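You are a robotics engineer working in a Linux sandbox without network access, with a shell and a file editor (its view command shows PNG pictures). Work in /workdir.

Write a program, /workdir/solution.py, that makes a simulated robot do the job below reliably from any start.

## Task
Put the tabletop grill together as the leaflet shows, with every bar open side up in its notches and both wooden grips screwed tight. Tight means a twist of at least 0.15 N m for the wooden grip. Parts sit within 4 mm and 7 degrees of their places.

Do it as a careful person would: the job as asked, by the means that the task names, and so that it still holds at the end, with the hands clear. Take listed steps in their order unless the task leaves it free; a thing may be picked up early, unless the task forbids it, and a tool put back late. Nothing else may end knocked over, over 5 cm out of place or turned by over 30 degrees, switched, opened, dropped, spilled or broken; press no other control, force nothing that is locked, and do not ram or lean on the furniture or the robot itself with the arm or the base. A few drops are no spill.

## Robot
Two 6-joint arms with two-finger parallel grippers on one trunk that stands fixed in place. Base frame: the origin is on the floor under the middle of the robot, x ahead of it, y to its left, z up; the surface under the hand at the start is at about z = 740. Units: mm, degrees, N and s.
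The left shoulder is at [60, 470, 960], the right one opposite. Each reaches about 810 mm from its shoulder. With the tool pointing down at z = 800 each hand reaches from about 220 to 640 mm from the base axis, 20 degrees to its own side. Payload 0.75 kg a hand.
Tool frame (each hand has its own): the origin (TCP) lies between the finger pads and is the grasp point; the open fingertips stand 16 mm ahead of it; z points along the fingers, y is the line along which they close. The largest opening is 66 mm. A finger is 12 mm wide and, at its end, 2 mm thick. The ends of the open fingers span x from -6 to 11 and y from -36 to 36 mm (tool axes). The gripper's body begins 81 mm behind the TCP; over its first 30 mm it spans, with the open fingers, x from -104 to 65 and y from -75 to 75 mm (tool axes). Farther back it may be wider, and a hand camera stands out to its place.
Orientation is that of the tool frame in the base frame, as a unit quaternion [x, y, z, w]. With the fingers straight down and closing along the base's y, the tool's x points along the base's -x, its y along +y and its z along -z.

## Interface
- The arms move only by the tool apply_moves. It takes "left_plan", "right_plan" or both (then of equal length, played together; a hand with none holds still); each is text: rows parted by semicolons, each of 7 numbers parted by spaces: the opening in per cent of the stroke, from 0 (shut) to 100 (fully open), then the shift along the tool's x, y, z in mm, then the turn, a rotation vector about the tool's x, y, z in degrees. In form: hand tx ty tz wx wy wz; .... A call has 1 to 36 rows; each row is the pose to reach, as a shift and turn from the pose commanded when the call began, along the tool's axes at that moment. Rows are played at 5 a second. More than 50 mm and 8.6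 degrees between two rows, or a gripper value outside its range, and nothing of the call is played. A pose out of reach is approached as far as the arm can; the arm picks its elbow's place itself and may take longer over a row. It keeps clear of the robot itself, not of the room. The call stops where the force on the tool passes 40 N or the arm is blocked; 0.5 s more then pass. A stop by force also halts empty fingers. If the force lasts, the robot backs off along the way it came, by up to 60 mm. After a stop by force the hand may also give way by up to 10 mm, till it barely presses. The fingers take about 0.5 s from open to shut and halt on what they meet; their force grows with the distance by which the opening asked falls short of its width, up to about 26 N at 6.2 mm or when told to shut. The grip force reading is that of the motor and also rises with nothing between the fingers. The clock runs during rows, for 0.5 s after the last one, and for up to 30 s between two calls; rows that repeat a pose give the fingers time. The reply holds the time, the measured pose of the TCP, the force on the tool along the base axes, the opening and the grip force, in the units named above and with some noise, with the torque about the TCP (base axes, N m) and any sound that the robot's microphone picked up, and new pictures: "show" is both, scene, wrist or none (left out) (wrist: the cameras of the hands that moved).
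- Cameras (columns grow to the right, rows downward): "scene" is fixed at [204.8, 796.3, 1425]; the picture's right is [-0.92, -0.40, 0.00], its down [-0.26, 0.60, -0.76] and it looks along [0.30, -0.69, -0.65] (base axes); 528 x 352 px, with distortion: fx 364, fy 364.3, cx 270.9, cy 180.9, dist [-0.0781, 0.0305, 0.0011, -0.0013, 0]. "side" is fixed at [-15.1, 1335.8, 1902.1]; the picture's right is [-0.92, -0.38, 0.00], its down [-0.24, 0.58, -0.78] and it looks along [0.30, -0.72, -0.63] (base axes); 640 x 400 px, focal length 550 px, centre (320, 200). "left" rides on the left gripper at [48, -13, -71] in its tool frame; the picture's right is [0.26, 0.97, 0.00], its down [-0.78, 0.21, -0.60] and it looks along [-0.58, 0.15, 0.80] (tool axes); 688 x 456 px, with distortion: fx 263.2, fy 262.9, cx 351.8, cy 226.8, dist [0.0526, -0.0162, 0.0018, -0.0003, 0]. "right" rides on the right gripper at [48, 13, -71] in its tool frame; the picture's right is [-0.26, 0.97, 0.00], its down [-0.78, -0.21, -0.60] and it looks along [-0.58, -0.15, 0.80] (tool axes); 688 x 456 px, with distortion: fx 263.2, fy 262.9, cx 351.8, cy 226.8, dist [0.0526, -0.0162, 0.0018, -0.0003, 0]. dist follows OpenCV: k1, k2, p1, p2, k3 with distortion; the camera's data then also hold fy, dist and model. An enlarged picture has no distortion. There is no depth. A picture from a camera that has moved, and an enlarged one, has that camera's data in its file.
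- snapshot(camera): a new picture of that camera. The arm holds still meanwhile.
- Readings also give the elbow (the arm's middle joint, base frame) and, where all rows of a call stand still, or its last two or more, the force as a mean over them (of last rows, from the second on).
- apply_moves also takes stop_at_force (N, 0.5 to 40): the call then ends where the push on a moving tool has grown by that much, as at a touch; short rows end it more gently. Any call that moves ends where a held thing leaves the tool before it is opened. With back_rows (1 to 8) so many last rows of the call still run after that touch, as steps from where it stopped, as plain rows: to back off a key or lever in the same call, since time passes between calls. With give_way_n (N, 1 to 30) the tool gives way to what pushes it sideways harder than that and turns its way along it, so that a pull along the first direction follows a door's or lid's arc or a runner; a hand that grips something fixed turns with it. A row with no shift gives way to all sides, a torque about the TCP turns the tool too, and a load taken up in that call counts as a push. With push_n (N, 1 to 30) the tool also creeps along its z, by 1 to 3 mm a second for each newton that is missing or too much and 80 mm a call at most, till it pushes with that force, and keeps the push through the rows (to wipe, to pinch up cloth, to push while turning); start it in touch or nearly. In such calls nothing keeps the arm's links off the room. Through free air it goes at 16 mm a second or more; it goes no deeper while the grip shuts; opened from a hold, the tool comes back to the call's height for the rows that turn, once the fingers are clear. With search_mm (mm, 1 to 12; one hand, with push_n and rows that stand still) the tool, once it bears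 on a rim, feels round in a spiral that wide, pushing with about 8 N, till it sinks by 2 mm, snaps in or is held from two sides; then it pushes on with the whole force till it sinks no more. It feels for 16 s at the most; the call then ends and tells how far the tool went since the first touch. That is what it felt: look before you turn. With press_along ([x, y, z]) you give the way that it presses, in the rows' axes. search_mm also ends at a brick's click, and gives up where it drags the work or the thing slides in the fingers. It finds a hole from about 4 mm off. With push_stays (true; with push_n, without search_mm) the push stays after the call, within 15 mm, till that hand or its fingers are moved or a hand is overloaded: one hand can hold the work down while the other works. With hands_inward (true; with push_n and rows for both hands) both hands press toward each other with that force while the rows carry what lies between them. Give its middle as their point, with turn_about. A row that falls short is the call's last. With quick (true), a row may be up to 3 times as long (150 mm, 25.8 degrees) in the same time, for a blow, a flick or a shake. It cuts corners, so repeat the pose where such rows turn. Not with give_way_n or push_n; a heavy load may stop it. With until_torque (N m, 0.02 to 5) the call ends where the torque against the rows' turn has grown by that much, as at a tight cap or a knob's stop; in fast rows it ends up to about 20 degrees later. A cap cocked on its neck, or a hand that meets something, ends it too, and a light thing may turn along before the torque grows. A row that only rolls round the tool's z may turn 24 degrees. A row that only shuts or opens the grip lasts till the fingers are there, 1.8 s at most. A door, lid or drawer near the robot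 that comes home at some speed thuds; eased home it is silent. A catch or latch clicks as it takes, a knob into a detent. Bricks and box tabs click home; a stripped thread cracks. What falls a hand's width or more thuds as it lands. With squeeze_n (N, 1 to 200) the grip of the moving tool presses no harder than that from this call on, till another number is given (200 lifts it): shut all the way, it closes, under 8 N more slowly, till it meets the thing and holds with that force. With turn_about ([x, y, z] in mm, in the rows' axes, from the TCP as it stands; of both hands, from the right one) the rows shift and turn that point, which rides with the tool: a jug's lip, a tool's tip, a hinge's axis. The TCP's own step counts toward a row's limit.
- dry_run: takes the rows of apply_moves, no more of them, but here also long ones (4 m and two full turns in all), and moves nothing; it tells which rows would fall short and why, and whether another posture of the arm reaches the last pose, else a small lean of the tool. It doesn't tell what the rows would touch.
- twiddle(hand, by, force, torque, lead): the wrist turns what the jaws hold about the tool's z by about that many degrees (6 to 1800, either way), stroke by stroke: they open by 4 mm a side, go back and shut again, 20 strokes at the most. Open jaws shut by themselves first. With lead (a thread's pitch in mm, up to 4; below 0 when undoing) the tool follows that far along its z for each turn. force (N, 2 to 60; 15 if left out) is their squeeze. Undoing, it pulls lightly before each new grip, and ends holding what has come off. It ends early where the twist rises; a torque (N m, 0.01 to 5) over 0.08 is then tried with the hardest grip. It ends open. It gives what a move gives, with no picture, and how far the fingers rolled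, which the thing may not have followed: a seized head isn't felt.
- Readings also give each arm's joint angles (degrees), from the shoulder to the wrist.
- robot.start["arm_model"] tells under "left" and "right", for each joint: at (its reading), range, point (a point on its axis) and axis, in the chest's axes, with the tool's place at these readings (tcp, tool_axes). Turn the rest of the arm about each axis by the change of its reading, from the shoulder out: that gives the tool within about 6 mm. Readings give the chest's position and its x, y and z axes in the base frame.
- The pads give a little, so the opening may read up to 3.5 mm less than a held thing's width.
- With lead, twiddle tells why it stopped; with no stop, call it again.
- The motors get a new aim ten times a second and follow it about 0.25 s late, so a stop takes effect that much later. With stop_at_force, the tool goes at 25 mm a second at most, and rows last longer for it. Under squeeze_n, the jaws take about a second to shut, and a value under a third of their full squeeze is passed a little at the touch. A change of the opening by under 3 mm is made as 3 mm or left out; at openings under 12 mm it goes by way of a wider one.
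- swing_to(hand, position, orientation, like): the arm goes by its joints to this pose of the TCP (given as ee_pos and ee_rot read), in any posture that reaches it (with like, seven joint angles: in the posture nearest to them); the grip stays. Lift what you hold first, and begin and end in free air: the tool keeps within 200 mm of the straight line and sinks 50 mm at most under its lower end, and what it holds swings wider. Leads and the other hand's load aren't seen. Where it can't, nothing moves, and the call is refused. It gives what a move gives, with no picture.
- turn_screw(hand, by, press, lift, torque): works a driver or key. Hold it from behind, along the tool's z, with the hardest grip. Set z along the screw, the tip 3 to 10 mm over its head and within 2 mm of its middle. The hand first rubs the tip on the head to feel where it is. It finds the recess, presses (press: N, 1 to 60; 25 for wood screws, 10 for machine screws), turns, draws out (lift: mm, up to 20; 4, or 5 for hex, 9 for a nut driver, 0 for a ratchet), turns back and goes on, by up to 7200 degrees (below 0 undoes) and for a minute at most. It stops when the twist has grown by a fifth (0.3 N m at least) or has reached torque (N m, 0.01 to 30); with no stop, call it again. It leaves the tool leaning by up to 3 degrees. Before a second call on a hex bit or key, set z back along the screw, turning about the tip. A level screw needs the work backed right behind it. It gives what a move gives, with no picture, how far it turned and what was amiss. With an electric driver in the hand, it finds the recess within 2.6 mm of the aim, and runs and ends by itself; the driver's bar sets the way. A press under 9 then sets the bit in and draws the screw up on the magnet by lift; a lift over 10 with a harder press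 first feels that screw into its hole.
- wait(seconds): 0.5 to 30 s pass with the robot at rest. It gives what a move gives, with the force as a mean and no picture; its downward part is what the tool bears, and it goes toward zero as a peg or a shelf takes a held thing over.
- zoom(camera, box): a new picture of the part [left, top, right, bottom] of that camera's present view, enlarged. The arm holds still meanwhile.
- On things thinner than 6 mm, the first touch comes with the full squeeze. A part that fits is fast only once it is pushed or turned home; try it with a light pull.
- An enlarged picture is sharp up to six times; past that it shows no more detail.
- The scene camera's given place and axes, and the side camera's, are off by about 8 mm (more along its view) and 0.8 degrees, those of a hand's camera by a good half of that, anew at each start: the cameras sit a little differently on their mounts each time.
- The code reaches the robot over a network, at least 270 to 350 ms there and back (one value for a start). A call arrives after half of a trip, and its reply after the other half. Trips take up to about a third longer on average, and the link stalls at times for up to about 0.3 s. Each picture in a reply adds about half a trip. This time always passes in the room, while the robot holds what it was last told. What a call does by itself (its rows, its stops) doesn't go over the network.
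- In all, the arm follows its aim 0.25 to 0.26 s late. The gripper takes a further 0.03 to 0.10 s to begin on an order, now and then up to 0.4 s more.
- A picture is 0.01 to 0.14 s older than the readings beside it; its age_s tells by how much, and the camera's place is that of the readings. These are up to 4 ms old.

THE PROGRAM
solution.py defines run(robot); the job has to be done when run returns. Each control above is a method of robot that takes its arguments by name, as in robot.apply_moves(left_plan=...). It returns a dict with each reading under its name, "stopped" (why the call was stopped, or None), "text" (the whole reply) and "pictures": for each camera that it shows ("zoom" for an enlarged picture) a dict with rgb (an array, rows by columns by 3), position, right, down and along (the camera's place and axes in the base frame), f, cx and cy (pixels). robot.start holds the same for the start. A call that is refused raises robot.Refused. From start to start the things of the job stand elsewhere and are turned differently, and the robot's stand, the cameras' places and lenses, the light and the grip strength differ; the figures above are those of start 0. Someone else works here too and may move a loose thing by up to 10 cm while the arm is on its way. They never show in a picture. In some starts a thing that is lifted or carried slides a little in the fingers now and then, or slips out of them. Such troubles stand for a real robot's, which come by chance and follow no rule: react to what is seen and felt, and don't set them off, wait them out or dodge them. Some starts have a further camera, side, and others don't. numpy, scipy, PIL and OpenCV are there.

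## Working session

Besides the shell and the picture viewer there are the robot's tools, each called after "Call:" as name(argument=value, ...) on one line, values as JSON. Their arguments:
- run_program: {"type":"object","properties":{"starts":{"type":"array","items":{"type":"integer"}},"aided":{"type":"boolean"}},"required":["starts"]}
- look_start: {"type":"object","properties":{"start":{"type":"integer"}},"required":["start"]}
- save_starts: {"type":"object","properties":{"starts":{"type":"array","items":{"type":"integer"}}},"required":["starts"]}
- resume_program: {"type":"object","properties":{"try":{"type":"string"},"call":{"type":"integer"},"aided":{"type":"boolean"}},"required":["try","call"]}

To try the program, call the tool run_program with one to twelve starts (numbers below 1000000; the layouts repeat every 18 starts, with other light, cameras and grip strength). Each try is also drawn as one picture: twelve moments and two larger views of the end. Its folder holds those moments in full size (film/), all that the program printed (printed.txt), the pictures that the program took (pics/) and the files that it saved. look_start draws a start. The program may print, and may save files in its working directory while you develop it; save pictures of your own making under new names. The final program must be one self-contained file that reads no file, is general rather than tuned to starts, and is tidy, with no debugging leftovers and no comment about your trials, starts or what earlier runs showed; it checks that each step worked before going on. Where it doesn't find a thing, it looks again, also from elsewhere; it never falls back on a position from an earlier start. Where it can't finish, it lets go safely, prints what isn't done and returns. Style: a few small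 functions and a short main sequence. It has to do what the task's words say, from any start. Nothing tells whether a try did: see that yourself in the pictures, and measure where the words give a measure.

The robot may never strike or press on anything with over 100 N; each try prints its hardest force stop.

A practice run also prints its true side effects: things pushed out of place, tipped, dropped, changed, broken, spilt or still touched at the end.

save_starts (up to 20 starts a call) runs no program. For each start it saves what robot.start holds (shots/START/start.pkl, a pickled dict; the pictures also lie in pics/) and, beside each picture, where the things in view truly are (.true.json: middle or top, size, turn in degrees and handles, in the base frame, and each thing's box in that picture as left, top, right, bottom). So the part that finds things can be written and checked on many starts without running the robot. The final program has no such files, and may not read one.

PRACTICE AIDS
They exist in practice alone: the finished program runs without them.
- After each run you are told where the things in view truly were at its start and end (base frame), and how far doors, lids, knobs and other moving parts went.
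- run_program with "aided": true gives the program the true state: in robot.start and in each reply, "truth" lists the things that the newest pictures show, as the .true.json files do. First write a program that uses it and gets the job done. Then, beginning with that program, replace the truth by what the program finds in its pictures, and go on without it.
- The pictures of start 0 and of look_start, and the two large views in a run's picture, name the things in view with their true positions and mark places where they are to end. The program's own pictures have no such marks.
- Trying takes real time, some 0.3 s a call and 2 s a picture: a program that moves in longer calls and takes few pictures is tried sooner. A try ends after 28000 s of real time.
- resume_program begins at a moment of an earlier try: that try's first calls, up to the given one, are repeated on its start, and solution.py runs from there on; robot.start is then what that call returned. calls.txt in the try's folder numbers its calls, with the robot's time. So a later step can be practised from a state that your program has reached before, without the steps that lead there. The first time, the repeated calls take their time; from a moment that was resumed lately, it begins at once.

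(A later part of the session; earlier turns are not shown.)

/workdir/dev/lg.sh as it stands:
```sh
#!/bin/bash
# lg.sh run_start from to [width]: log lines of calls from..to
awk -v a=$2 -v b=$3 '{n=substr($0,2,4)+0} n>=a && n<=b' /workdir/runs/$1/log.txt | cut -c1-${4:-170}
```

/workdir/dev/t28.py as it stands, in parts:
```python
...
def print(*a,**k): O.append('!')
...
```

```bash
cd /workdir && dev/lg.sh 036_start162 305 345 200; echo ......; dev/lg.sh 036_start166 770 835 200
```

```text
[ 306   668]     move right 14 err [-0.27  1.34  2.12] 0.22 dq [ 0.16 -0.21 -0.02 -0.03  0.06  0.32] F [-22.9, -8.3, -0.4] w 65.9
[ 308   670]   see 308 right f275 firebox0:144/0.84/0.1 board1:58/1.00/0.5 gutter5:355/0.74/0.9 bearer6:189/0.90/0.8 bearer7:159/0.87/0.3
[ 309   673]     move right 6 err [-1.79  1.65 -2.38] 0.14 dq [ 0.19 -0.16  0.79  0.15 -0.76  0.11] F [7.8, 3.4, 2.3] w 11.1
[ 310   674]     nudge right moved [ 1.44 -2.8   3.65] err [-0.33 -1.25  1.27] max 1.3 elbow 53 F [-17.8, -6.9, 0.5]
[ 311   675]     nudge right moved [2.7  1.82 0.56] err [2.43 0.66 1.81] max 2.6 elbow 52 F [-19.7, -7.8, 2.6]
[ 312   676]     nudge right moved [-2.01  0.09 -0.42] err [0.23 0.79 1.45] max 0.8 elbow 52 F [-0.4, 1.1, 3.0]
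[ 313   677]     nudge right moved [-1.3  -2.6  -7.22] err [ 0.7  -2.16  0.13] max 2.4 elbow 53 F [4.0, 1.6, 2.3]
[ 314   678]     nudge right moved [ -4.68   1.59 -10.73] err [-2.52 -0.62 -5.39] max 2.6 elbow 55 F [8.2, 3.2, 1.0]
[ 315   679]     nudge right moved [0.74 0.4  2.53] err [-0.68 -0.44  0.83] max 0.9 elbow 55 F [-14.6, -6.7, 0.8]
[ 318   684]     move right 6 err [ 0.45 -0.37  0.16] 0.46 dq [ 0.08 -0.2   0.29 -0.35 -0.36  0.1 ] F [-3.4, -1.7, -6.0] w 11.1
[ 319   686]     move right 3 err [-0.68  0.38  0.27] 0.20 dq [ 0.11 -0.34  0.59 -0.14 -0.36  0.1 ] F [-22.5, -9.0, -1.7] w 65.9
[ 319   686] TROUBLE the fingers shut to 0.0 mm on the grease gutter
[ 320   690]     move left 8 err [ 0.2  -1.3   0.41] 0.30 dq [ 0.31  0.23 -0.3  -0.09  0.28  0.1 ] F [9.3, -2.2, 6.9] w 65.9
[ 322   698]     move right 12 err [ 0.53  0.07 -1.24] 0.27 dq [ 0.08  0.22  0.03 -0.12  0.    0.1 ] F [9.9, 2.6, 6.6] w 65.9
[ 322   698] FIND gutter5 (np.float64(508.5220019626051), np.float64(-237.60071249686945))
[ 323   700]     move right 6 err [-0.94 -1.93 -1.15] 0.21 dq [-0.09 -0.37  0.69 -0.19 -0.36 -0.04] F [-10.3, -6.5, -5.0] w 65.9
[ 325   702]   see 325 right f477 firebox0:168/0.82/1.2 board1:197/0.99/1.2 bearer6:253/0.88/0.5 bearer7:253/0.92/0.3 grip16:96/0.80/0.1
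[ 325   702]   hunt gutter5 1 lost
[ 325   702]   hunt gutter5 3 c=[ 451.8 -285.9  756.1] yaw=174.0 tilt=0.0
[ 325   702] VERIFY gutter5 [ 451.76 -285.88  747.84] 1.0
[ 326   708]     move right 8 err [-0.86  0.6   0.83] 0.35 dq [ 0.09 -0.39  0.38 -0.21 -0.21  0.21] F [-16.6, 5.9, -1.2] w 65.9
[ 328   710]   see 328 right f488 board1:185/0.92/0.7 bearer6:245/0.93/0.2 bearer7:199/0.91/0.1 grip16:30/0.73/0.1
[ 329   716]     move right 11 err [0.83 1.17 0.2 ] 0.24 dq [ 0.04  0.17 -0.32 -0.1  -0.04 -0.09] F [2.8, 3.1, -4.5] w 65.9
[ 331   717]   see 331 right f618 board1:165/1.00/0.6 bearer6:175/0.87/0.6 bearer7:138/0.90/0.3
[ 331   717]   hunt gutter5 21 c=[ 451.2 -285.7  756.7] yaw=174.0 tilt=0.2
[ 331   717] verified True c=[ 451.2 -285.7  756.7] yaw=174.0 tilt=0.2
[ 331   717] route gutter5 3.5 right [  0. -16.   0.  40.  10.  -7.] goal
[ 331   717] pick gutter5 c=[ 451.2 -285.7  756.7] yaw=174.0 tilt=0.2
[ 332   728]     move right 6 err [ 0.37 -0.56 -0.3 ] 0.14 dq [-0.07  0.    0.11 -0.21 -0.21  0.15] F [9.4, 7.9, -3.0] w 65.9
[ 334   730]   see 334 right f275 board1:122/0.99/0.1 gutter5:389/0.78/0.5 bearer6:84/0.77/0.1 bearer7:31/0.83/0.0 grip16:80/0.96/0.1
[ 335   733]     move right 6 err [-0.17  0.08  1.35] 0.09 dq [ 0.03 -0.24  0.06  0.06  0.11 -0.11] F [-8.0, -4.5, 4.5] w 10.8
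[ 336   734]     nudge right moved [ 1.16  0.28 -6.99] err [-0.6   0.53 -0.08] max 0.9 elbow 119 F [-8.7, -6.1, 4.8]
[ 337   735]     nudge right moved [ 2.83 -0.64 -4.91] err [ 0.82  0.05 -0.15] max 0.9 elbow 119 F [-8.1, -3.9, 4.2]
[ 338   736]     nudge right moved [ 0.82 -0.26 -3.17] err [ 0.67 -0.17  0.17] max 0.8 elbow 119 F [-6.4, -4.8, 3.8]
[ 339   738] picked w 1.0 [ 0.   -0.18  0.    0.36  0.    0.24]
[ 339   738] lower gutter5
[ 341   746]     move right 22 err [-2.34  1.39  1.84] 0.10 dq [ 0.3  -0.01 -0.36 -0.16  0.42  0.32] F [1.7, 4.1, 4.7] w 1.0
[ 343   747]   see 343 right f275 firebox0:86/0.65/0.3 pan3:157/0.90/0.2 cup4:45/1.00/0.2 gutter5:68/0.87/0.1
[ 343   747]     held gutter5 [-0.04 -0.21 -0.07  0.36 -0.08  0.14] c=[360.1 110.6 852.5] yaw=72.3 tilt=0.0 seat0 [-0.03  0.02  0.09  0.72  2.64 25.95] sd [0.7  1.57 0.43 3.17 0.39 2.01]
[ 344   752]     move left 11 err [-0.72  0.12  0.25] 0.65 dq [-0.1  -0.16 -0.13  0.64 -0.05 -0.16] F [-0.3, -1.3, 4.6] w 65.9
......
[ 771  1547]   roll left 148->-159 tcp [ 0.85  0.28 55.09] w 34.2 T 0.04 F [1.1, -3.3, -1.2]
[ 774  1559]   roll left -160->148 tcp [ 0.29  0.68 54.89] w 26.2 T -0.05 F [2.1, -0.3, -0.9]
[ 776  1564]   roll left 148->-160 tcp [ 0.93  0.52 55.17] w 34.2 T 0.02 F [2.4, -3.3, -1.3]
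[ 779  1579]   roll left -160->148 tcp [ 0.25  0.78 54.78] w 26.2 T -0.03 F [2.7, -2.1, 0.0]
[ 781  1584]   roll left 147->-159 tcp [ 0.66  0.31 54.87] w 34.2 T -0.08 F [1.6, -3.5, -0.9]
[ 783  1589] STOPPED apply_moves stopped in row 9 (left hand): the torque grew by the amount asked; the commanded pose is now the measured one
[ 783  1589]   text apply_moves ['stopped in row 9 (left hand): the torque grew by the amount asked; the commanded pose is now the measured one']
[ 783  1589]   roll left -159->-106 tcp [-0.1  -0.64 54.74] w 26.2 T -0.19 F [2.2, -1.7, 2.3]
[ 784  1590]   roll left -106->-104 tcp [-0.1  -0.64 54.74] w 26.2 T 0.16 F [-1.4, 0.4, 1.0]
[ 785  1591]   roll left -104->-100 tcp [-0.24 -0.65 54.74] w 26.2 T 0.22 F [-0.4, 1.1, -0.9]
[ 786  1592]   roll left -100->-96 tcp [-0.27 -0.51 54.83] w 26.2 T 0.26 F [-0.9, 0.1, 0.2]
[ 787  1593]   roll left -96->-92 tcp [-0.29 -0.51 54.73] w 26.2 T 0.29 F [-1.1, 0.3, -0.1]
[ 787  1593] SCREWED True
[ 789  1597]     move left 6 err [ 0.86  0.   -1.74] 0.78 dq [-0.03  0.43 -0.26 -0.18  0.1   0.81] F [2.2, -1.8, -7.4] w 38.4
[ 790  1599]     move left 4 err [-0.23  1.07 -2.92] 1.03 dq [-0.04  0.39  0.08 -0.07 -0.01  0.91] F [0.2, 0.0, -7.8] w 66.1
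[ 794  1602]   see 792 left f275 firebox0:171/0.77/0.3 rack2:208/0.94/0.4 pan3:53/0.94/0.2 bearer6:44/0.85/0.1 bar8:74/0.72/0.9 bar11!:82/0.35/0.2
[ 794  1602]   see 794 right f1118 firebox0:205/0.79/0.4 gutter5:69/0.97/0.0 bearer6:41/0.87/0.0 bar8:132/0.79/0.3 bar11:229/0.77/0.2
[ 794  1602]   hunt grip15 2 c=[279.8 171.1 784.6] yaw=-52.8 tilt=0.7 seat0 [-0.3  -0.62  0.   -0.18  0.12  0.53]
[ 794  1602] relocated grip15 c=[279.8 171.1 784.6] yaw=-52.8 tilt=0.7 seat0 [-0.3  -0.62  0.   -0.18  0.12  0.53]
[ 794  1602] PUT grip15 c=[279.8 171.1 784.6] yaw=-52.8 tilt=0.7 seat0 [-0.3  -0.62  0.   -0.18  0.12  0.53]
[ 794  1602] route grip16 0.9 right [  0.  -0.   0.   4.   0. -37.] goal
[ 794  1602] pick grip16 c=[305.  -95.6 765.8] yaw=118.3 tilt=0.1
[ 795  1608]     move right 7 err [-0.22  0.63  1.87] 0.52 dq [-0.01 -0.38  0.23  0.2  -0.34 -0.07] F [0.2, 0.3, 1.8] w 66.1
[ 797  1610]   see 797 right f275 firebox0:269/0.75/0.7 board1:148/0.69/1.9 pan3:56/0.79/0.0 cup4:124/0.79/0.1 gutter5:197/0.88/0.2 bearer6:43/0.86/0.1 bearer7:85/0.74/0.1 bar8:360/0.89/0.9 bar9:383/0
[ 798  1613]     move right 5 err [0.26 0.44 2.01] 0.40 dq [-0.08 -0.24 -0.04  0.23  0.11  0.08] F [2.4, 2.6, 4.5] w 38.0
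[ 799  1614]     nudge right moved [-0.78 -1.04 -9.18] err [-0.57 -0.57 -0.37] max 1.0 elbow 96 F [0.7, -0.8, 2.8]
[ 800  1615]     nudge right moved [ 0.03  0.84 -5.02] err [-0.45  0.27  0.56] max 0.6 elbow 96 F [-1.1, -0.6, 4.3]
[ 801  1616]     nudge right moved [ 0.22 -0.22 -6.19] err [-0.25  0.02 -1.38] max 0.3 elbow 96 F [-1.0, -1.2, 2.9]
[ 804  1621]     move right 6 err [-1.05  0.15 -0.41] 0.27 dq [ 0.01  0.    0.09  0.32 -0.05 -0.22] F [-1.2, -0.2, -7.3] w 38.0
[ 805  1623]     move right 4 err [-0.76 -0.23 -1.23] 0.46 dq [-0.12  0.06  0.17  0.46 -0.13 -0.14] F [0.2, -0.3, -7.0] w 66.1
[ 805  1623] TROUBLE the fingers shut to 0.0 mm on the wooden grip
[ 806  1627]     move right 13 err [ 0.44 -0.01 -1.52] 0.54 dq [-0.38  0.1   0.21  0.51 -0.19 -0.1 ] F [8.7, 3.1, 4.8] w 66.1
[ 808  1631]     move left 10 err [ 0.72 -0.68 -1.3 ] 0.19 dq [-0.02  0.09  0.18  0.18 -0.31 -0.  ] F [2.1, -0.5, -6.8] w 66.1
[ 808  1631] FIND grip16 (np.float64(304.73788772859143), np.float64(-95.53708819307708))
[ 809  1635]     move right 11 err [-0.19 -0.55  1.12] 0.38 dq [-0.15 -0.22  0.06  0.29  0.01  0.04] F [-4.0, -12.3, -4.6] w 66.1
[ 811  1636]   see 811 right f373 firebox0:448/0.83/0.3 board1:213/0.86/0.5 pan3:151/0.71/0.2 cup4:108/0.77/0.0 gutter5:276/0.80/0.3 bearer6:123/0.78/0.0 bearer7:121/0.76/0.1 bar8:296/0.62/0.5 bar9:31
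[ 811  1636]   hunt grip16 3 lost
[ 811  1636]   hunt grip16 3 c=[ 273.9 -157.   765.1] yaw=20.8 tilt=0.1
[ 811  1636] VERIFY grip16 [ 273.84 -156.97  740.06] 1.0
[ 812  1644]     move right 8 err [0.2  1.37 2.02] 0.57 dq [ 0.14 -0.38  0.09 -0.01 -0.25 -0.09] F [-12.5, -7.3, 2.4] w 66.1
[ 814  1645]   see 814 right f612 board1:40/0.87/0.8
[ 815  1650]     move right 7 err [ 0.11 -0.91 -2.79] 0.36 dq [-0.39  0.46  0.19  1.22 -0.34 -1.51] F [7.1, 7.8, -1.9] w 66.1
[ 817  1651]   see 817 right f733 firebox0:91/0.78/0.7 board1:64/0.89/0.7
[ 817  1651]   hunt grip16 10 c=[ 274.2 -156.9  765.7] yaw=18.7 tilt=0.2
[ 817  1651] verified True c=[ 274.2 -156.9  765.7] yaw=18.7 tilt=0.2
[ 817  1651] route grip16 3.0 right [  0.  -0.   0.   4.   0. -37.] goal
[ 817  1651] pick grip16 c=[ 274.2 -156.9  765.7] yaw=18.7 tilt=0.2
[ 818  1660]     move right 4 err [ 0.53 -0.1   1.73] 0.22 dq [-0.08 -0.22 -0.07  0.    0.16  0.11] F [-6.5, -8.8, -0.1] w 66.1
[ 820  1661]   see 820 right f275 firebox0:367/0.76/0.4 board1:96/0.98/0.6 cup4:87/0.78/0.1 gutter5:205/0.94/0.1 bearer6:58/0.83/0.0 bearer7:82/0.77/0.1 bar8:209/0.77/0.3 bar9:378/0.93/0.4 bar10:385/0
[ 821  1664]     move right 5 err [0.93 1.59 1.29] 0.25 dq [-0.08  0.01 -0.36  0.27  0.2  -0.22] F [1.3, 2.0, 4.3] w 38.0
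[ 822  1665]     nudge right moved [-0.7  -1.21 -1.19] err [0.2  0.43 0.1 ] max 0.5 elbow 113 F [1.3, 1.8, 3.5]
[ 823  1666]     nudge right moved [-0.08 -0.58 -6.41] err [ 0.2  -0.22  0.5 ] max 0.4 elbow 113 F [2.1, 2.0, 4.4]
[ 824  1668]     nudge right moved [-1.76  0.68 -6.17] err [-1.66  0.58  0.28] max 1.8 elbow 114 F [0.4, 1.7, 3.6]
[ 825  1668]     nudge right moved [ 1.31 -1.46 -5.01] err [-0.25 -0.98 -0.48] max 1.2 elbow 114 F [1.3, 3.1, 5.3]
[ 826  1670] picked w 26.2 [ 0.    0.09  0.   -0.92  0.   -0.78]
[ 826  1670] lower grip16
[ 828  1679]     move right 27 err [-0.62  2.15  2.56] 0.54 dq [ 0.04 -0.01 -0.48  0.49  0.38  0.15] F [3.3, 3.5, 4.1] w 26.2
[ 830  1680]   see 830 right f275 firebox0:126/0.86/0.3 board1:104/0.54/0.6 bearer6:27/0.90/0.1 grip16:67/0.92/1.4
[ 830  1680]     held grip16 [-0.13 -0.56  0.   -1.13 -0.04  0.52] c=[482.8 -95.8 803.6] yaw=-38.0 tilt=0.3 seat1 [ 0.21 -0.23 -0.22 -0.85  0.85 19.61] sd [0.7  1.98 0.76 0.78 0.44 1.41]
[ 831  1685]     move left 11 err [ 0.16  0.24 -1.12] 0.36 dq [ 0.11  0.06  0.04 -0.51 -0.11  0.31] F [-6.6, 8.6, -0.2] w 66.1
[ 833  1686]   see 833 left f1055 firebox0:30/0.92/1.4 board1:36/0.83/0.9 bearer6:33/1.00/0.4 bar10:84/0.65/0.6 bar12:236/0.64/0.5 bar14:216/0.66/0.8
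[ 833  1686]     held grip16 [-0.13 -0.56  0.   -1.13 -0.04  0.52] c=[482.2 -96.7 801.1] yaw=-38.0 tilt=0.2 seat1 [-0.02 -0.16 -0.25 -0.83 -0.31 17.1 ] sd [0.7  1.98 0.76 0.78 0.44 1.41]
[ 833  1686]   see 830 right f275 grip16:66/0.93/0.9
[ 833  1686]     held grip16 [-0.54  0.56 -0.   -2.04 -0.27  1.32] c=[482.5 -96.9 800.3] yaw=-38.0 tilt=1.0 seat1 [ 0.39  0.95 -0.26 -0.96 -0.16 16.31] sd [0.98 2.15 1.25 0.74 0.52 1.61]
[ 833  1686]   see 833 left f1055 
[ 833  1686]     held grip16 [-0.54  0.56 -0.   -2.04 -0.27  1.32] c=[482.5 -96.9 800.3] yaw=-38.0 tilt=1.0 seat1 [ 0.39  0.95 -0.26 -0.96 -0.16 16.31] sd [0.98 2.15 1.25 0.74 0.52 1.61]
[ 834  1693]     move left 8 err [-1.21 -0.   -1.01] 0.78 dq [-0.03 -0.42  0.62  0.63 -0.57  0.02] F [1.4, 20.3, -1.6] w 66.1
```

```bash
cd /workdir && for s in 165 172; do grep -av "    move\|    nudge\|  see \|  roll \|    held\|  hunt" runs/036_start$s/log.txt | sed 's/np.float64//g' | cut -c1-170 | grep -a "grip\|SHOVE\|shove\|TROUBLE" | head -70; echo ....; done; sed -n '/^def plan_shove/,$p' src/k_drag.py
```

```text
[  38   119] FOUND grip15 c=[ 666.9 -336.6  773.7] yaw=-1.9 tilt=0.2
[  38   119] FOUND grip16 lost
[  38   119] FIND grip16 ((543.8524511123873), (-246.8532926677306))
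[  61   204] VERIFY grip16 [ 725.38 -299.49  753.5 ] 0.0
[ 165   431] route grip15 22.5 right [  0. -25.   0.  -2.   0. -29.] relay [446.  24. 790.] 1.0
[ 165   431] route grip16 inf left [  0.  -0.   0.   4.   0. -37.] goal
[ 165   431] pick grip15 c=[ 666.2 -336.7  774.4] yaw=-1.8 tilt=0.1
[ 173   449] lower grip15
[ 179   463] insert grip15 c=[445.   23.2 819.6] yaw=59.2 tilt=1.3
[ 186   471] inserted -0.6 grip15 [-0.09 -0.39  0.12  1.81  0.85 -0.65]
[ 193   480] relocated grip15 c=[445.6  26.5 815. ] yaw=59.2 tilt=0.2
[ 193   480] PUT grip15 c=[445.6  26.5 815. ] yaw=59.2 tilt=0.2
[ 193   480] route grip15 11.6 left [  0. -25.   0.  -2.   0. -29.] relay [389. 301. 740.] 1.0
[ 193   480] route grip16 inf left [  0.  -0.   0.   4.   0. -37.] goal
[ 193   480] pick grip15 c=[445.6  26.5 815. ] yaw=59.2 tilt=0.2
[ 203   502] lower grip15
[ 210   519] insert grip15 c=[388.9 302.4 771.8] yaw=-118.2 tilt=0.0
[ 217   528] inserted 0.1 grip15 [ 0.29 -0.14  0.37  0.05  0.88  0.12]
[ 224   536] relocated grip15 c=[389.3 300.2 765.6] yaw=-118.5 tilt=0.1
[ 224   536] PUT grip15 c=[389.3 300.2 765.6] yaw=-118.5 tilt=0.1
[ 224   536] route grip15 0.6 left [  0.  -0.   0.   4.   0. -37.] goal
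[ 224   536] route grip16 inf left [  0.  -0.   0.   4.   0. -37.] goal
[ 224   536] route grip16 inf left [  0.  -0.   0.   4.   0. -37.] goal
[ 224   536] TROUBLE no wooden grip could be taken to its place
[ 227   550] route grip16 inf left [  0.  -0.   0.   4.   0. -37.] goal
[ 227   550] TROUBLE no wooden grip could be taken to its place
[ 227   550] route grip16 inf left [  0.  -0.   0.   4.   0. -37.] goal
[ 227   550] TROUBLE no wooden grip could be taken to its place
[ 227   550] route grip16 inf left [  0.  -0.   0.   4.   0. -37.] goal
[ 227   550] TROUBLE no wooden grip could be taken to its place
[ 227   550] route grip16 inf left [  0.  -0.   0.   4.   0. -37.] goal
[ 227   550] TROUBLE no wooden grip could be taken to its place
[ 227   550] route grip16 inf left [  0.  -0.   0.   4.   0. -37.] goal
[ 227   550] TROUBLE no wooden grip could be taken to its place
[ 227   550] route grip16 inf left [  0.  -0.   0.   4.   0. -37.] goal
[ 227   550] TROUBLE no wooden grip could be taken to its place
[ 680  1317] route grip15 15.9 left [  0. -40.   0.  -4.   0. -30.] relay [ 405. -149.  748.] 1.0
[ 680  1317] route grip16 29.4 right [ -11. -122.  122.   -2.   -4.  -25.] relay [ 444. -262.  761.] -0.0
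[ 680  1317] pick grip15 c=[389.  300.3 765.6] yaw=-118.5 tilt=0.2
[ 690  1344] lower grip15
[ 698  1369] insert grip15 c=[ 401.7 -147.4  777. ] yaw=-60.8 tilt=1.1
[ 702  1374] inserted 0.6 grip15 [-0.11 -1.04  0.12  3.33  0.28  0.55]
[ 709  1383] relocated grip15 c=[ 405.9 -150.7  773.4] yaw=-60.8 tilt=0.3
[ 709  1383] PUT grip15 c=[ 405.9 -150.7  773.4] yaw=-60.8 tilt=0.3
[ 709  1383] route grip15 0.7 right [  0.  -0.   0.   4.   0. -37.] goal
[ 709  1383] route grip16 29.4 right [ -11. -122.  122.   -2.   -4.  -25.] relay [ 490. -333.  761.] -0.0
[ 709  1383] pick grip15 c=[ 405.9 -150.7  773.4] yaw=-60.8 tilt=0.3
[ 721  1408] lower grip15
[ 727  1421] insert grip15 c=[443.9 -84.2 801. ] yaw=90.4 tilt=0.2 seat1 [ 0.14  0.23  0.08 -1.26  1.47 16.97]
[ 732  1427] inserted 6.0 grip15 [ 0.02 -0.02  0.02  0.06  0.14  6.02]
[ 770  1526] relocated grip15 c=[445.3 -83.4 784.5] yaw=90.4 tilt=0.1 seat1 [ 0.02 -0.12  0.01 -0.31  0.1   0.45]
[ 770  1526] PUT grip15 c=[445.3 -83.4 784.5] yaw=90.4 tilt=0.1 seat1 [ 0.02 -0.12  0.01 -0.31  0.1   0.45]
[ 770  1526] route grip16 48.0 right [ -11. -122.  122.   -2.   -4.  -25.] relay [ 437. -249.  761.] 0.0
[ 770  1526] pick grip16 c=[ 729.7 -275.2  754.1] yaw=-108.6 tilt=90.1
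[ 780  1552] lower grip16
[ 787  1566] insert grip16 c=[ 416.5 -234.4  768.4] yaw=-127.2 tilt=89.9
[ 792  1572] inserted 0.4 grip16 [ 0.17 -0.32 -0.51 -0.86  0.22 -1.  ]
[ 799  1581] relocated grip16 c=[ 418.1 -234.   761.9] yaw=-127.1 tilt=90.2
[ 799  1581] PUT grip16 c=[ 418.1 -234.   761.9] yaw=-127.1 tilt=90.2
[ 799  1581] route grip16 30.6 right [  0. -40.   0.  -4.   0. -30.] relay [ 406. -156.  748.] 1.0
[ 799  1581] pick grip16 c=[ 418.1 -234.   761.9] yaw=-127.1 tilt=90.2
[ 809  1609] lower grip16
[ 817  1630] insert grip16 c=[ 405.3 -158.8  777.1] yaw=102.9 tilt=0.5
[ 821  1636] inserted 0.9 grip16 [-0.3  -0.4   0.04  1.21 -1.84  0.92]
[ 828  1644] relocated grip16 c=[ 407.2 -155.2  774.1] yaw=103.4 tilt=2.8
[ 828  1644] PUT grip16 c=[ 407.2 -155.2  774.1] yaw=103.4 tilt=2.8
[ 828  1644] route grip16 15.8 left [  0. -40.   0.  -4.   0. -30.] relay [513. 386. 748.] 1.0
[ 828  1644] pick grip16 c=[ 407.2 -155.2  774.1] yaw=103.4 tilt=2.8
[ 837  1663] lower grip16
[ 846  1690] insert grip16 c=[511.2 388.1 777.3] yaw=51.5 tilt=1.0
....
[  40   127] FOUND grip15 c=[ 677.8 -282.6  774.1] yaw=3.4 tilt=0.0
[  40   127] FOUND grip16 lost
[  40   127] FIND grip16 ((550.3706949131868), (-255.10867468251558))
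[  61   208] VERIFY grip16 [ 691.33 -365.76  760.77] -0.0
[ 110   306] route grip15 22.0 right [  0. -25.   0.  -2.   0. -29.] relay [450.  56. 790.] 1.0
[ 110   306] route grip16 44.3 right [  -5. -125.  125.   -1.   -6.  -25.] relay [453. -11. 803.] 0.0
[ 110   306] pick grip15 c=[ 677.9 -282.2  774.5] yaw=3.4 tilt=0.2
[ 118   328] lower grip15
[ 128   352] insert grip15 c=[448.   54.2 815.7] yaw=46.5 tilt=1.8
[ 132   357] inserted 0.9 grip15 [-0.02 -0.15  0.    0.77  0.14  0.86]
[ 139   365] relocated grip15 c=[450.2  56.5 815.3] yaw=46.1 tilt=0.4
[ 139   365] PUT grip15 c=[450.2  56.5 815.3] yaw=46.1 tilt=0.4
[ 139   365] route grip15 10.3 left [  0.  -0.   0.   4.   0. -37.] relay [465. 301. 740.] 1.0
[ 139   365] route grip16 53.6 right [  0. -50.   0.  -5.   0. -31.] relay [458.  97. 790.] 1.0
[ 139   365] pick grip15 c=[450.2  56.5 815.3] yaw=46.1 tilt=0.4
[ 152   395] lower grip15
[ 160   413] insert grip15 c=[464.  303.6 770.9] yaw=-19.8 tilt=0.7
[ 167   421] inserted 1.8 grip15 [ 0.02 -0.41 -0.08  1.57 -0.34  1.85]
[ 174   429] relocated grip15 c=[465.6 301.2 765.3] yaw=-19.8 tilt=0.2
[ 174   429] PUT grip15 c=[465.6 301.2 765.3] yaw=-19.8 tilt=0.2
[ 174   429] route grip15 0.5 left [  0.  -0.   0.   4.   0. -37.] goal
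[ 174   429] route grip16 37.1 right [ -0. -90.  -0.  -7.   0. -35.] relay [404. -74. 771.] 0.0
[ 174   429] route grip16 inf left [  0.  -0.   0.   4.   0. -37.] relay [450.  57. 790.] 1.0
[ 174   429] TROUBLE no wooden grip could be taken to its place
[ 177   449] route grip16 29.7 right [  0. -65.   0.  -6.   0. -32.] relay [425. -89. 771.] 0.0
[ 177   449] pick grip16 c=[ 675.9 -348.9  762.1] yaw=-59.8 tilt=90.6
[ 189   471] lower grip16
[ 196   487] insert grip16 c=[401.3 -96.1 780.4] yaw=-160.2 tilt=88.5 seat1 [ -1.27  88.53   1.37  18.39 -24.4   20.8 ]
[ 202   494] inserted 4.1 grip16 [-0.4   0.78 -0.56 -4.06 -1.69 -2.23]
[ 209   503] relocated grip16 c=[402.1 -91.3 774.1] yaw=121.9 tilt=89.8 seat1 [ -2.25  89.77   0.94  16.29 -28.93  15.01]
[ 209   503] PUT grip16 c=[402.1 -91.3 774.1] yaw=121.9 tilt=89.8 seat1 [ -2.25  89.77   0.94  16.29 -28.93  15.01]
[ 209   503] route grip16 inf left [  0.  -0.   0.   4.   0. -37.] goal
[ 209   503] TROUBLE no wooden grip could be taken to its place
[ 213   523] route grip16 14.3 right [  0.  40.   0.   5.   0. -31.] relay [ 418. -233.  748.] 1.0
[ 213   523] pick grip16 c=[402.1 -91.3 774.1] yaw=121.9 tilt=89.8 seat1 [ -2.25  89.77   0.94  16.29 -28.93  15.01]
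[ 221   541] lower grip16
[ 229   562] insert grip16 c=[ 414.8 -230.5  777.3] yaw=-86.6 tilt=2.4
[ 235   569] inserted 1.6 grip16 [ 0.16  0.3  -0.48 -1.15  1.26  1.62]
[ 242   577] relocated grip16 c=[ 418.9 -231.5  773.7] yaw=-86.7 tilt=0.3
[ 242   577] PUT grip16 c=[ 418.9 -231.5  773.7] yaw=-86.7 tilt=0.3
[ 242   577] route grip16 0.6 right [  0.  -0.   0.   4.   0. -37.] goal
[ 680  1312] route grip15 14.1 left [  0.  40.   0.   5.   0. -31.] relay [ 384. -116.  757.] 1.0
[ 680  1312] route grip16 0.7 right [  0.  -0.   0.   4.   0. -37.] goal
[ 680  1312] pick grip16 c=[ 418.5 -231.5  773.8] yaw=-86.7 tilt=0.2
[ 688  1330] lower grip16
[ 694  1341] insert grip16 c=[ 448.3 -106.1  802.7] yaw=91.4 tilt=0.2 seat1 [ 0.12  0.11 -0.06  0.02  1.24 18.62]
[ 703  1351] inserted 6.1 grip16 [-0.33 -0.02 -0.01  0.18 -0.64  6.07]
[ 740  1450] relocated grip16 c=[ 449.5 -106.4  784.4] yaw=91.4 tilt=0.4 seat1 [ 0.   -0.39 -0.   -0.07  0.06  0.26]
[ 740  1450] PUT grip16 c=[ 449.5 -106.4  784.4] yaw=91.4 tilt=0.4 seat1 [ 0.   -0.39 -0.   -0.07  0.06  0.26]
[ 740  1450] route grip15 0.6 left [  0.  -0.   0.   4.   0. -37.] goal
[ 740  1450] pick grip15 c=[465.9 301.5 765.2] yaw=-19.7 tilt=0.2
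[ 750  1468] lower grip15
[ 757  1481] insert grip15 c=[438.1 230.9 799.9] yaw=-88.5 tilt=0.7 seat0 [-0.62  0.42  0.08 -1.43 -3.13 15.92]
[ 767  1492] inserted 5.0 grip15 [ 0.02 -0.02 -0.16 -1.19 -0.76  5.01]
[ 804  1590] relocated grip15 c=[440.3 230.4 785.1] yaw=-89.0 tilt=1.1 seat0 [ 0.99  0.55 -0.47 -0.87 -0.25  1.12]
[ 804  1590] PUT grip15 c=[440.3 230.4 785.1] yaw=-89.0 tilt=1.1 seat0 [ 0.99  0.55 -0.47 -0.87 -0.25  1.12]
[ 814  1613] END grip15 c=[440.4 230.3 785.1] yaw=-88.8 tilt=0.7 seat0 [ 0.57  0.44 -0.3  -0.76 -0.36  1.13]
[ 814  1613] END grip16 c=[ 449.5 -106.3  784.4] yaw=91.5 tilt=0.2 seat1 [-0.01 -0.26  0.01 -0.1  -0.01  0.31]
....
def plan_shove(world, thing):
    """The arm, a tool pose beside a part, and the push from there that best clears the part for a grasp."""
    kind, shape, count, relief = thing.kind, thing.shape, 2000, obstacles(world, thing)
    skin, poses = carry(thing.pose, shape.skin), np.tile(thing.pose @ shift(*shape.middle), (count, 1, 1))
    spots = RANDOM.choice(skin[skin[:, 2] <= np.quantile(skin[:, 2], 0.7)], count)
    ways = turn("z", heading(thing.pose) + RANDOM.integers(48, size=count) * 180 / len(kind.spins))
    pushes = ways[:, :3, 0] * RANDOM.uniform(15, 70, (count, 1))
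    tools = (shift(*spots.T) @ ways @ shift(-10) @ turn("z", 90 * RANDOM.integers(4, size=count))
             @ turn("y", RANDOM.normal(180, 18, count)) @ shift(-4, 0, -16))
    costs = np.array([tool_costs(arm, tools, 0, obstacles(world)) for arm in world.arms]) + norm(pushes, axis=1) / 20
    for k in range(4):
        poses = trailed(poses, spots + k * pushes / 4, pushes / 4, 0.6 * shape.radius)
        points = carry(poses, shape.skin[::1 + len(shape.skin) // 100] - shape.middle)[..., None, :]
        costs += 100 * (relief.room(points) < -2).mean(1)
        costs += [tool_costs(arm, shift(*pushes.T * (k + 1) / 4) @ tools, 0, relief) / 2 for arm in world.arms]
    costs += 60 * (relief.room(points, 15) < -2).mean(1) + 99 * (poses[:, 0, 3] < world.table[:, 0].min() + 30)
    costs += np.maximum(0, remoteness(poses[:, :3, 3]).min(0) - 560) / 2
    few = np.argsort(costs.min(0))[:40]
    best = few[(costs.min(0)[few] + grasp_costs(world, thing, poses[few] @ shift(*-shape.middle)).clip(0, 40)).argmin()]
    if costs[:, best].min() == np.inf:
        raise Trouble(f"the fingers cannot get at the {kind.name}")
    return world.arms[costs[:, best].argmin()], tools[best], pushes[best] + 6 * unit(pushes[best])


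def shove(world, thing):
    """Pushes a part that is hemmed in with the shut fingertips."""
    arm, tool, push = plan_shove(world, thing)
    travel(world, arm, arm.joints(tool @ HOVER))
    recheck(world, thing, take_picture(world, arm))
    set_opening(world, arm, 0)
    for left in (25, 0):
        follow(world, arm, line(arm, arm.tool(), tool @ shift(z=-left), 10))
        settle(world, arm, tool @ shift(z=-left), FINGERTIPS, 1.5)
    thing.lose()
    for share in np.linspace(0, 1, int(norm(push) / 8) + 2)[1:]:
        nudge(world, arm, shift(*share * push) @ tool, FINGERTIPS, 0.3)
    let_go(world, arm, 0)
```

```bash
cd /workdir && for d in runs/036_start*; do echo "== $d: TROUBLE $(grep -ac TROUBLE $d/log.txt) REEX $(grep -ac REEXAMINE $d/log.txt) verifiedFalse $(grep -ac 'verified False' $d/log.txt) SCREWED $(grep -ac SCREWED $d/log.txt) picks $(grep -ac ' picked ' $d/log.txt) drags $(grep -ac ' DRAG ' $d/log.txt) $(grep -a cpu $d/log.txt)"; grep -a "STOPPED\|REEXAMINE" $d/log.txt | grep -av "torque grew" | cut -c1-160; grep -a "  text" $d/log.txt | grep -av "torque grew\|left the tool" | cut -c1-200 | head -5;  grep -a " END " $d/log.txt | grep -a seat | python3 -c "
import sys,re,numpy as np
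m=[np.array(re.findall(r'seat\d+ \[(.*)\]',l)[0].split(),float) for l in sys.stdin]
m=np.array(m); print('   n',len(m),'max rot',abs(m[:,:2]).max().round(1),'max shift',np.linalg.norm(m[:,3:],axis=1).max().round(1))"; done; sed -n 1,75p src/d_world.py
```

```text
== runs/036_start162: TROUBLE 1 REEX 0 verifiedFalse 0 SCREWED 2 picks 17 drags 5 [ 867  1725] cpu 271.960747202
   n 14 max rot 3.0 max shift 2.1
== runs/036_start165: TROUBLE 7 REEX 0 verifiedFalse 0 SCREWED 2 picks 21 drags 5 [ 930  1872] cpu 288.26710595400004
   n 14 max rot 3.4 max shift 1.6
== runs/036_start166: TROUBLE 1 REEX 0 verifiedFalse 0 SCREWED 2 picks 19 drags 4 [ 893  1833] cpu 307.67095614
   n 14 max rot 2.2 max shift 1.7
== runs/036_start167: TROUBLE 0 REEX 0 verifiedFalse 0 SCREWED 2 picks 16 drags 1 [ 746  1478] cpu 240.582000308
   n 14 max rot 3.4 max shift 1.6
== runs/036_start168: TROUBLE 0 REEX 0 verifiedFalse 0 SCREWED 2 picks 20 drags 5 [ 939  1824] cpu 314.746499749
   n 14 max rot 1.3 max shift 1.5
== runs/036_start169: TROUBLE 10 REEX 1 verifiedFalse 9 SCREWED 0 picks 14 drags 3 [1258  3005] cpu 748.788488401
[ 158   414] STOPPED apply_moves stopped in row 13 (right hand): the held thing left the tool; the commanded pose is now the measured one
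[1126  2737] STOPPED apply_moves stopped in row 14 (left hand): the held thing left the tool; the commanded pose is now the measured one
[1241  2955] REEXAMINE grip15 3 c=[250.3 -66.1 766.4] yaw=57.0 tilt=0.3
   n 9 max rot 0.4 max shift 1.6
== runs/036_start171: TROUBLE 1 REEX 0 verifiedFalse 0 SCREWED 2 picks 17 drags 0 [ 743  1652] cpu 391.111798264
[  87   305] STOPPED apply_moves stopped in row 8 (right hand): the held thing left the tool; the commanded pose is now the measured one
   n 14 max rot 1.0 max shift 1.6
== runs/036_start172: TROUBLE 2 REEX 0 verifiedFalse 0 SCREWED 2 picks 18 drags 2 [ 814  1613] cpu 272.409106925
   n 14 max rot 2.8 max shift 2.3
== runs/036_start174: TROUBLE 0 REEX 0 verifiedFalse 0 SCREWED 2 picks 17 drags 3 [ 797  1635] cpu 258.669531571
   n 14 max rot 0.5 max shift 1.8
== runs/036_start176: TROUBLE 1 REEX 0 verifiedFalse 0 SCREWED 2 picks 23 drags 4 [1005  1972] cpu 330.181636498
[ 149   390] STOPPED apply_moves stopped in row 5 (right hand): the held thing left the tool; the commanded pose is now the measured one
   n 14 max rot 3.2 max shift 1.5
# ---------------------------------------------------------------- what is known of arms and things

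FINGERS = finger_shape()
OPEN, FULL_SQUEEZE = 66.0, 200


@functools.lru_cache(None)
def gripper_shape(width, solids=None):
    return Shape(gripper_solids(width)[:solids], spacing=50)


def variance(spread):
    return np.diag(np.square(np.array(spread, float)))


class Arm:
    """An arm's readings and errors: offsets of its six joints, of its base and of its camera."""

    def __init__(self, name, start):
        self.name, self.side = name, 1 if name == "right" else -1
        self.errors, self.slot, self.mount = np.zeros(18), None, camera_mount(self.side)
        self.aim, self.sense, self.trim, self.opening, self.held = None, np.zeros(6), np.zeros(6), OPEN, None
        self.adrift, self.squeeze = False, FULL_SQUEEZE
        self.sample = Picture(start["pictures"][name])
        self.cast = self.colour_cast()
        self.read(start)
        self.bias = (self.given_tool(start["pictures"][name]) - forward(self.side, self.q))[:3, 3]

    def colour_cast(self):
        """The fingers serve as a grey card."""
        spots = np.concatenate(mirrored([np.linspace((4, 34, 4), (12, 44, -32), 20)], 1))
        colour = np.median(self.sample.at(self.sample.log, self.sample.project(carry(inv(self.mount), spots))[None])[0], 0)
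        return colour - colour.mean()

    def read(self, reply):
        """The joint readings are coarse, so the finer reading of the tool's place sharpens them."""
        q = np.delete(reply[self.name + "_joint angles"], 2)
        tcp = forward(self.side, q)[:3, 3]
        J = (adjoint(shift(*-tcp)) @ jacobian(self.side, q))[3:]
        self.q = q + np.linalg.pinv(J) @ (reply[self.name + "_ee_pos"] - tcp)
        self.width, self.torque = reply[self.name + "_grip_width"], reply[self.name + "_torque"]

    def given_tool(self, data):
        axes = Rotation.from_matrix(np.column_stack([data["right"], data["down"], data["along"]]))
        return frame([*axes.as_rotvec() / DEG, *data["position"]]) @ inv(self.mount)

    def base(self):
        return shift(*shoulder(self.side)) @ frame(self.errors[6:12]) @ shift(*-shoulder(self.side))

    def tool(self, q=None):
        """Where the tool truly is at these joint readings."""
        return self.base() @ forward(self.side, (self.q if q is None else q) + self.errors[:6])

    def joints(self, tool):
        """The joint readings at which the tool truly is at this pose."""
        return inverse(self.side, inv(self.base()) @ tool) - self.errors[:6]

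    def lens(self):
        return self.mount @ frame(self.errors[12:])

    def tool_slopes(self, q):
        return np.hstack([jacobian(self.side, q + self.errors[:6]), adjoint(shift(*shoulder(self.side))), np.zeros((6, 6))])

    def first_doubt(self):
        """The hand may be turned by some degrees against its reading, but is shifted by some millimetres only."""
        doubt = variance([1.2, 0.8, 0.8, 2.5, 2, 2.5, 0.15, 0.15, 0.05, 2, 2, 1.2, 0.5, 0.5, 0.5, 4, 4, 8])
        middle = shift(400, -100 * self.side, 800)
        G = (adjoint(inv(middle)) @ self.tool_slopes(inverse(self.side, middle @ turn("y", 180))))[3:]
        return inv(inv(doubt) + G.T @ G / 5 ** 2)


class Thing:
    """pose is in the base frame, in the tool's axes while an arm holds the thing, and None while it is lost.
    tight counts how often in a row a grip was felt to be tight."""
```

```bash
cd /workdir && sed -n 75,220p src/d_world.py; sed -n 1,75p src/f_search.py
```

```text
    def __init__(self, kind):
        self.kind, self.pose, self.holder, self.grasp, self.slot, self.tight = kind, None, None, None, None, 0
        self.last, self.source, self.failures, self.misses = (450, 0), None, 0, 0

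    @property
    def shape(self):
        return self.kind.shape

    def where(self):
        return self.holder.tool() @ self.pose if self.holder else self.pose

    def bears(self, poses):
        return (abs(inv(self.pose) @ poses)[..., :2, 3] < self.shape.high[:2]).all(-1)

    def lose(self):
        if self.pose is not None:
            self.last = tuple(self.where()[:2, 3])
        if self.holder:
            self.holder.held = None
        self.pose, self.holder, self.tight = None, None, 0


View = collections.namedtuple("View", "picture arm q width")


def camera_of(view):
    return view.arm.tool(view.q) @ view.arm.lens()


class World:
    """A Kalman filter over the errors of both arms and the poses of all things."""

    def __init__(self, robot, arms, things):
        self.robot, self.arms, self.things, self.barriers, self.table = robot, arms, things, [], None
        self.box, self.board, self.rack = things[:3]
        self.tries = collections.Counter()
        ends = np.cumsum([18] * len(arms) + [6] * len(things))
        for member, first, end in zip(arms + things, [0, *ends], ends):
            member.slot = slice(first, end)
        self.doubt = np.eye(ends[-1])
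        for arm in arms:
            self.doubt[arm.slot, arm.slot] = arm.first_doubt()

    def known(self, *but):
        return [thing for thing in self.things if thing.pose is not None and thing not in but]

    def riders(self, board):
        """The parts that stand on a board, or in the firebox."""
        parts = [thing for thing in self.known() if thing.kind.grasps and not thing.holder and not board.kind.grasps]
        return [part for part in parts if board.bears(part.pose)]

    def other(self, arm):
        return self.arms[arm is self.arms[0]]

    def save(self):
        return self.doubt.copy(), [arm.errors.copy() for arm in self.arms], [thing.pose for thing in self.things]

    def restore(self, saved):
        self.doubt = saved[0].copy()
        for arm, errors in zip(self.arms, saved[1]):
            arm.errors = errors.copy()
        for thing, pose in zip(self.things, saved[2]):
            thing.pose = pose

    def put(self, thing, pose, spread):
        """Starts anew on a thing's pose; spread is along the base's axes, or the tool's for a held thing."""
        thing.pose, thing.misses = pose, 0
        self.doubt[thing.slot] = self.doubt[:, thing.slot] = 0
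        self.doubt[thing.slot, thing.slot] = self.own_axes(thing, spread)

    def loosen(self, thing, spread):
        """Allows that a thing has moved, together with what stands on it."""
        G = np.zeros((len(self.doubt), 6))
        for other in [thing] + self.riders(thing):
            G[other.slot] = adjoint(inv(other.pose) @ thing.pose)
        self.doubt += G @ self.own_axes(thing, spread) @ G.T

    def drift(self, arm, travelled):
        """An arm's errors are not quite the same in another posture."""
        joints = slice(arm.slot.start, arm.slot.start + 6)
        self.doubt[joints, joints] += variance([0.03, 0.04, 0.04, 0.1, 0.1, 0.1]) * min(1, travelled.max() / 40)

    def own_axes(self, thing, spread):
        middle = carry(thing.pose, thing.shape.middle[None])[0]
        A = adjoint(inv(thing.pose) @ shift(*middle))
        return A @ variance(spread) @ A.T

    def relative(self, view, thing):
        """A thing's pose in a view, and how it depends on all unknowns."""
        camera, G = camera_of(view), np.zeros((6, len(self.doubt)))
        place = view.arm.tool(view.q) @ thing.pose if thing.holder is view.arm else thing.where()
        A = adjoint(inv(place))
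        G[:, thing.slot] = np.eye(6)
        G[:, view.arm.slot][:, 12:] = -A @ adjoint(camera)
        if thing.holder is not view.arm:
            G[:, view.arm.slot] -= A @ view.arm.tool_slopes(view.q)
            if thing.holder:
                G[:, thing.holder.slot] += A @ thing.holder.tool_slopes(thing.holder.q)
        return inv(camera) @ place, G

    def screens(self, view, *but):
        """Whatever may stand between the camera and a thing."""
        back = inv(camera_of(view))
        hands = [(gripper_shape(round(view.width), 2), inv(view.arm.lens()), 1.0)]
        hands += [(gripper_shape(round(arm.width)), back @ arm.tool(), 3.0) for arm in self.arms if arm is not view.arm]
        return hands + [(other.shape, back @ other.where(), -0.3) for other in self.known(*but)]

    def fit(self, view, thing, spread):
        pose, G = self.relative(view, thing)
        doubt = G @ self.doubt @ G.T + self.own_axes(thing, spread)
        return align(view.picture, thing.shape, pose, doubt, self.screens(view, thing))

    def learn(self, view, thing, fit, spread=None):
        """Takes a fit in. One that contradicts what was known shows that the thing has moved by up to spread."""
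        H, noise, total = fit.information, self.own_axes(thing, (0.05, 0.05, 0.05, 0.2, 0.2, 0.2)), 0
        pose, G = self.relative(view, thing)
        gap = step_of(inv(pose) @ fit.pose)
        if spread and gap @ solve(np.eye(6) + H @ (G @ self.doubt @ G.T + noise), H @ gap) > 20:
            self.loosen(thing, spread)
        for _ in range(3):
            gain = self.doubt @ G.T @ inv(np.eye(6) + H @ (G @ self.doubt @ G.T + noise))
            change = gain @ (fit.pull + H @ (gap + (G * total).sum(1))) - total
            total = total + change
            for arm in self.arms:
                arm.errors += change[arm.slot]
            for other in self.known():
                other.pose = other.pose @ frame(change[other.slot])
            shrink = gain @ H @ G @ self.doubt
            pose, G = self.relative(view, thing)
            gap = step_of(inv(pose) @ fit.pose)
        self.doubt -= (shrink + shrink.T) / 2

    def learn_mount(self, arm, pictures):
        """The fingers alone stay sharp in the mean of an arm's pictures."""
        picture = copy.copy(pictures[0])
        picture.log = np.log(np.mean([np.exp(p.log) for p in pictures], 0))
        mount = slice(arm.slot.start + 12, arm.slot.stop)
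        A = adjoint(arm.mount)
        fit = max((align(picture, FINGERS, inv(arm.mount @ shift(z=z)), A @ self.doubt[mount, mount] @ A.T)
                   for z in (-8, 0, 8)), key=lambda fit: fit.quality)
        arm.errors[12:] = step_of(inv(fit.pose @ arm.mount))
        self.doubt[mount, mount] = variance((0.25, 0.25, 0.25, 0.35, 0.35, 0.4))
        return fit.quality > 0.65


# ---------------------------------------------------------------- searching

FAR = 650
SLACK, SEATED, ANYHOW = (0.1, 0.1, 0.1, 0.4, 0.4, 0.4), (1.5, 1.5, 1, 2, 2, 1), (6, 6, 4, 6, 6, 4)
LEVEL, FLAT = (0.02, 0.02, 2, 8, 8, 0.05), (0.7, 0.7, 4, 6, 6, 0.7)


class Relief:
    """The height of whatever stands on the table, on a grid of one millimetre."""

    def __init__(self, solids):
        self.maps = {0: np.full((1600, 1000), TABLE, np.float32)}
        for solid in sorted(solids, key=lambda solid: solid[:, 2].max()):
            cv2.fillConvexPoly(self.maps[0], cv2.convexHull(self.cells(solid)), solid[:, 2].max())

    @staticmethod
    def cells(points):
        return np.clip(points[..., :2] + (0.5, 800.5), 0, (999, 1599)).astype(np.int32)

    def room(self, points, margin=0):
        """How far each row of points could sink if all that stands there were wider by margin."""
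        if margin not in self.maps:
            self.maps[margin] = cv2.dilate(self.maps[0], cv2.getStructuringElement(cv2.MORPH_ELLIPSE, (2 * margin + 1,) * 2))
        cells = self.cells(points)
        return (points[..., 2] - self.maps[margin][cells[..., 1], cells[..., 0]]).min(-1)


def relief_of(things, solids=()):
    return Relief([carry(thing.pose, s) for thing in things if not thing.holder for s in thing.shape.solids] + list(solids))


def lowered(relief, shape, poses):
    """The poses at which a shape comes to rest when it is let down from the given ones."""
    return shift(z=-relief.room(carry(poses, shape.skin[::1 + len(shape.skin) // 60]))) @ poses


def settled(relief, shape, poses):
    """As lowered, but a long part also tips along its length until its middle lies lowest."""
    pitches = np.arange(-30, 31, 2) if shape.high[0] > 50 else np.zeros(1)
    points = carry(poses, shape.skin[::1 + len(shape.skin) // 200])
    pivots = shift(*carry(poses, shape.middle[None])[:, 0].T) @ turn("z", heading(poses))
    rooms, levers = relief.room(points[..., None, :]), carry(inv(pivots), points)[..., 0]
    sinks = np.array([(rooms - levers * np.tan(pitch * DEG)).min(1) - 0.02 * abs(pitch) for pitch in pitches])
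    return shift(z=-sinks.max(0)) @ pivots @ turn("y", pitches[sinks.argmax(0)]) @ inv(pivots) @ poses


def settled_in_sight(relief, shape, poses, eye):
    """Resting poses whose middles stay about on the lines of sight to those of the given ones."""
    for _ in range(2):
        before, after = (carry(T, shape.middle[None])[:, 0] for T in (poses, settled(relief, shape, poses)))
        poses = shift(*((eye - before) * ((after - before) / (eye - before))[:, 2:]).T) @ poses
    return settled(relief, shape, poses)


def edge_scores(picture, shape, poses, blur):
    """A rough match of many poses: it takes all edges that face the camera as seen."""
    some = slice(500 if shape.smooth.mean() > 0.5 else 200)
    ray = -(poses[:, None, :3, 3] @ poses[:, :3, :3]) - shape.points[some]
    a, b = (ray * shape.n1[some]).sum(2), (ray * shape.n2[some]).sum(2)
    facing = np.where(shape.smooth[some], a * b < 0, np.maximum(a, b) >= 0)
    points = carry(poses, shape.points[some])
    normals = picture.normals(points, shape.along[some] @ np.swapaxes(poses[:, :3, :3], 1, 2))
    return picture.rate(picture.project(points), normals * facing[..., None], blur) / (facing.mean(1) + 1e-3)


def edges_of(world, view, thing, *but):
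    """The points and directions of a thing's edges that a view should show, in the camera's axes."""
    pose = world.relative(view, thing)[0]
    shown = visible(view.picture, thing.shape, pose, world.screens(view, thing, *but))
    return carry(pose, thing.shape.points[shown]), thing.shape.along[shown] @ pose[:3, :3].T


def unexplained(world, view, *but):
    """The view's picture without the edges of the things that are known."""
    edges = [edges_of(world, view, thing, *but) for thing in world.known(*but)]
```

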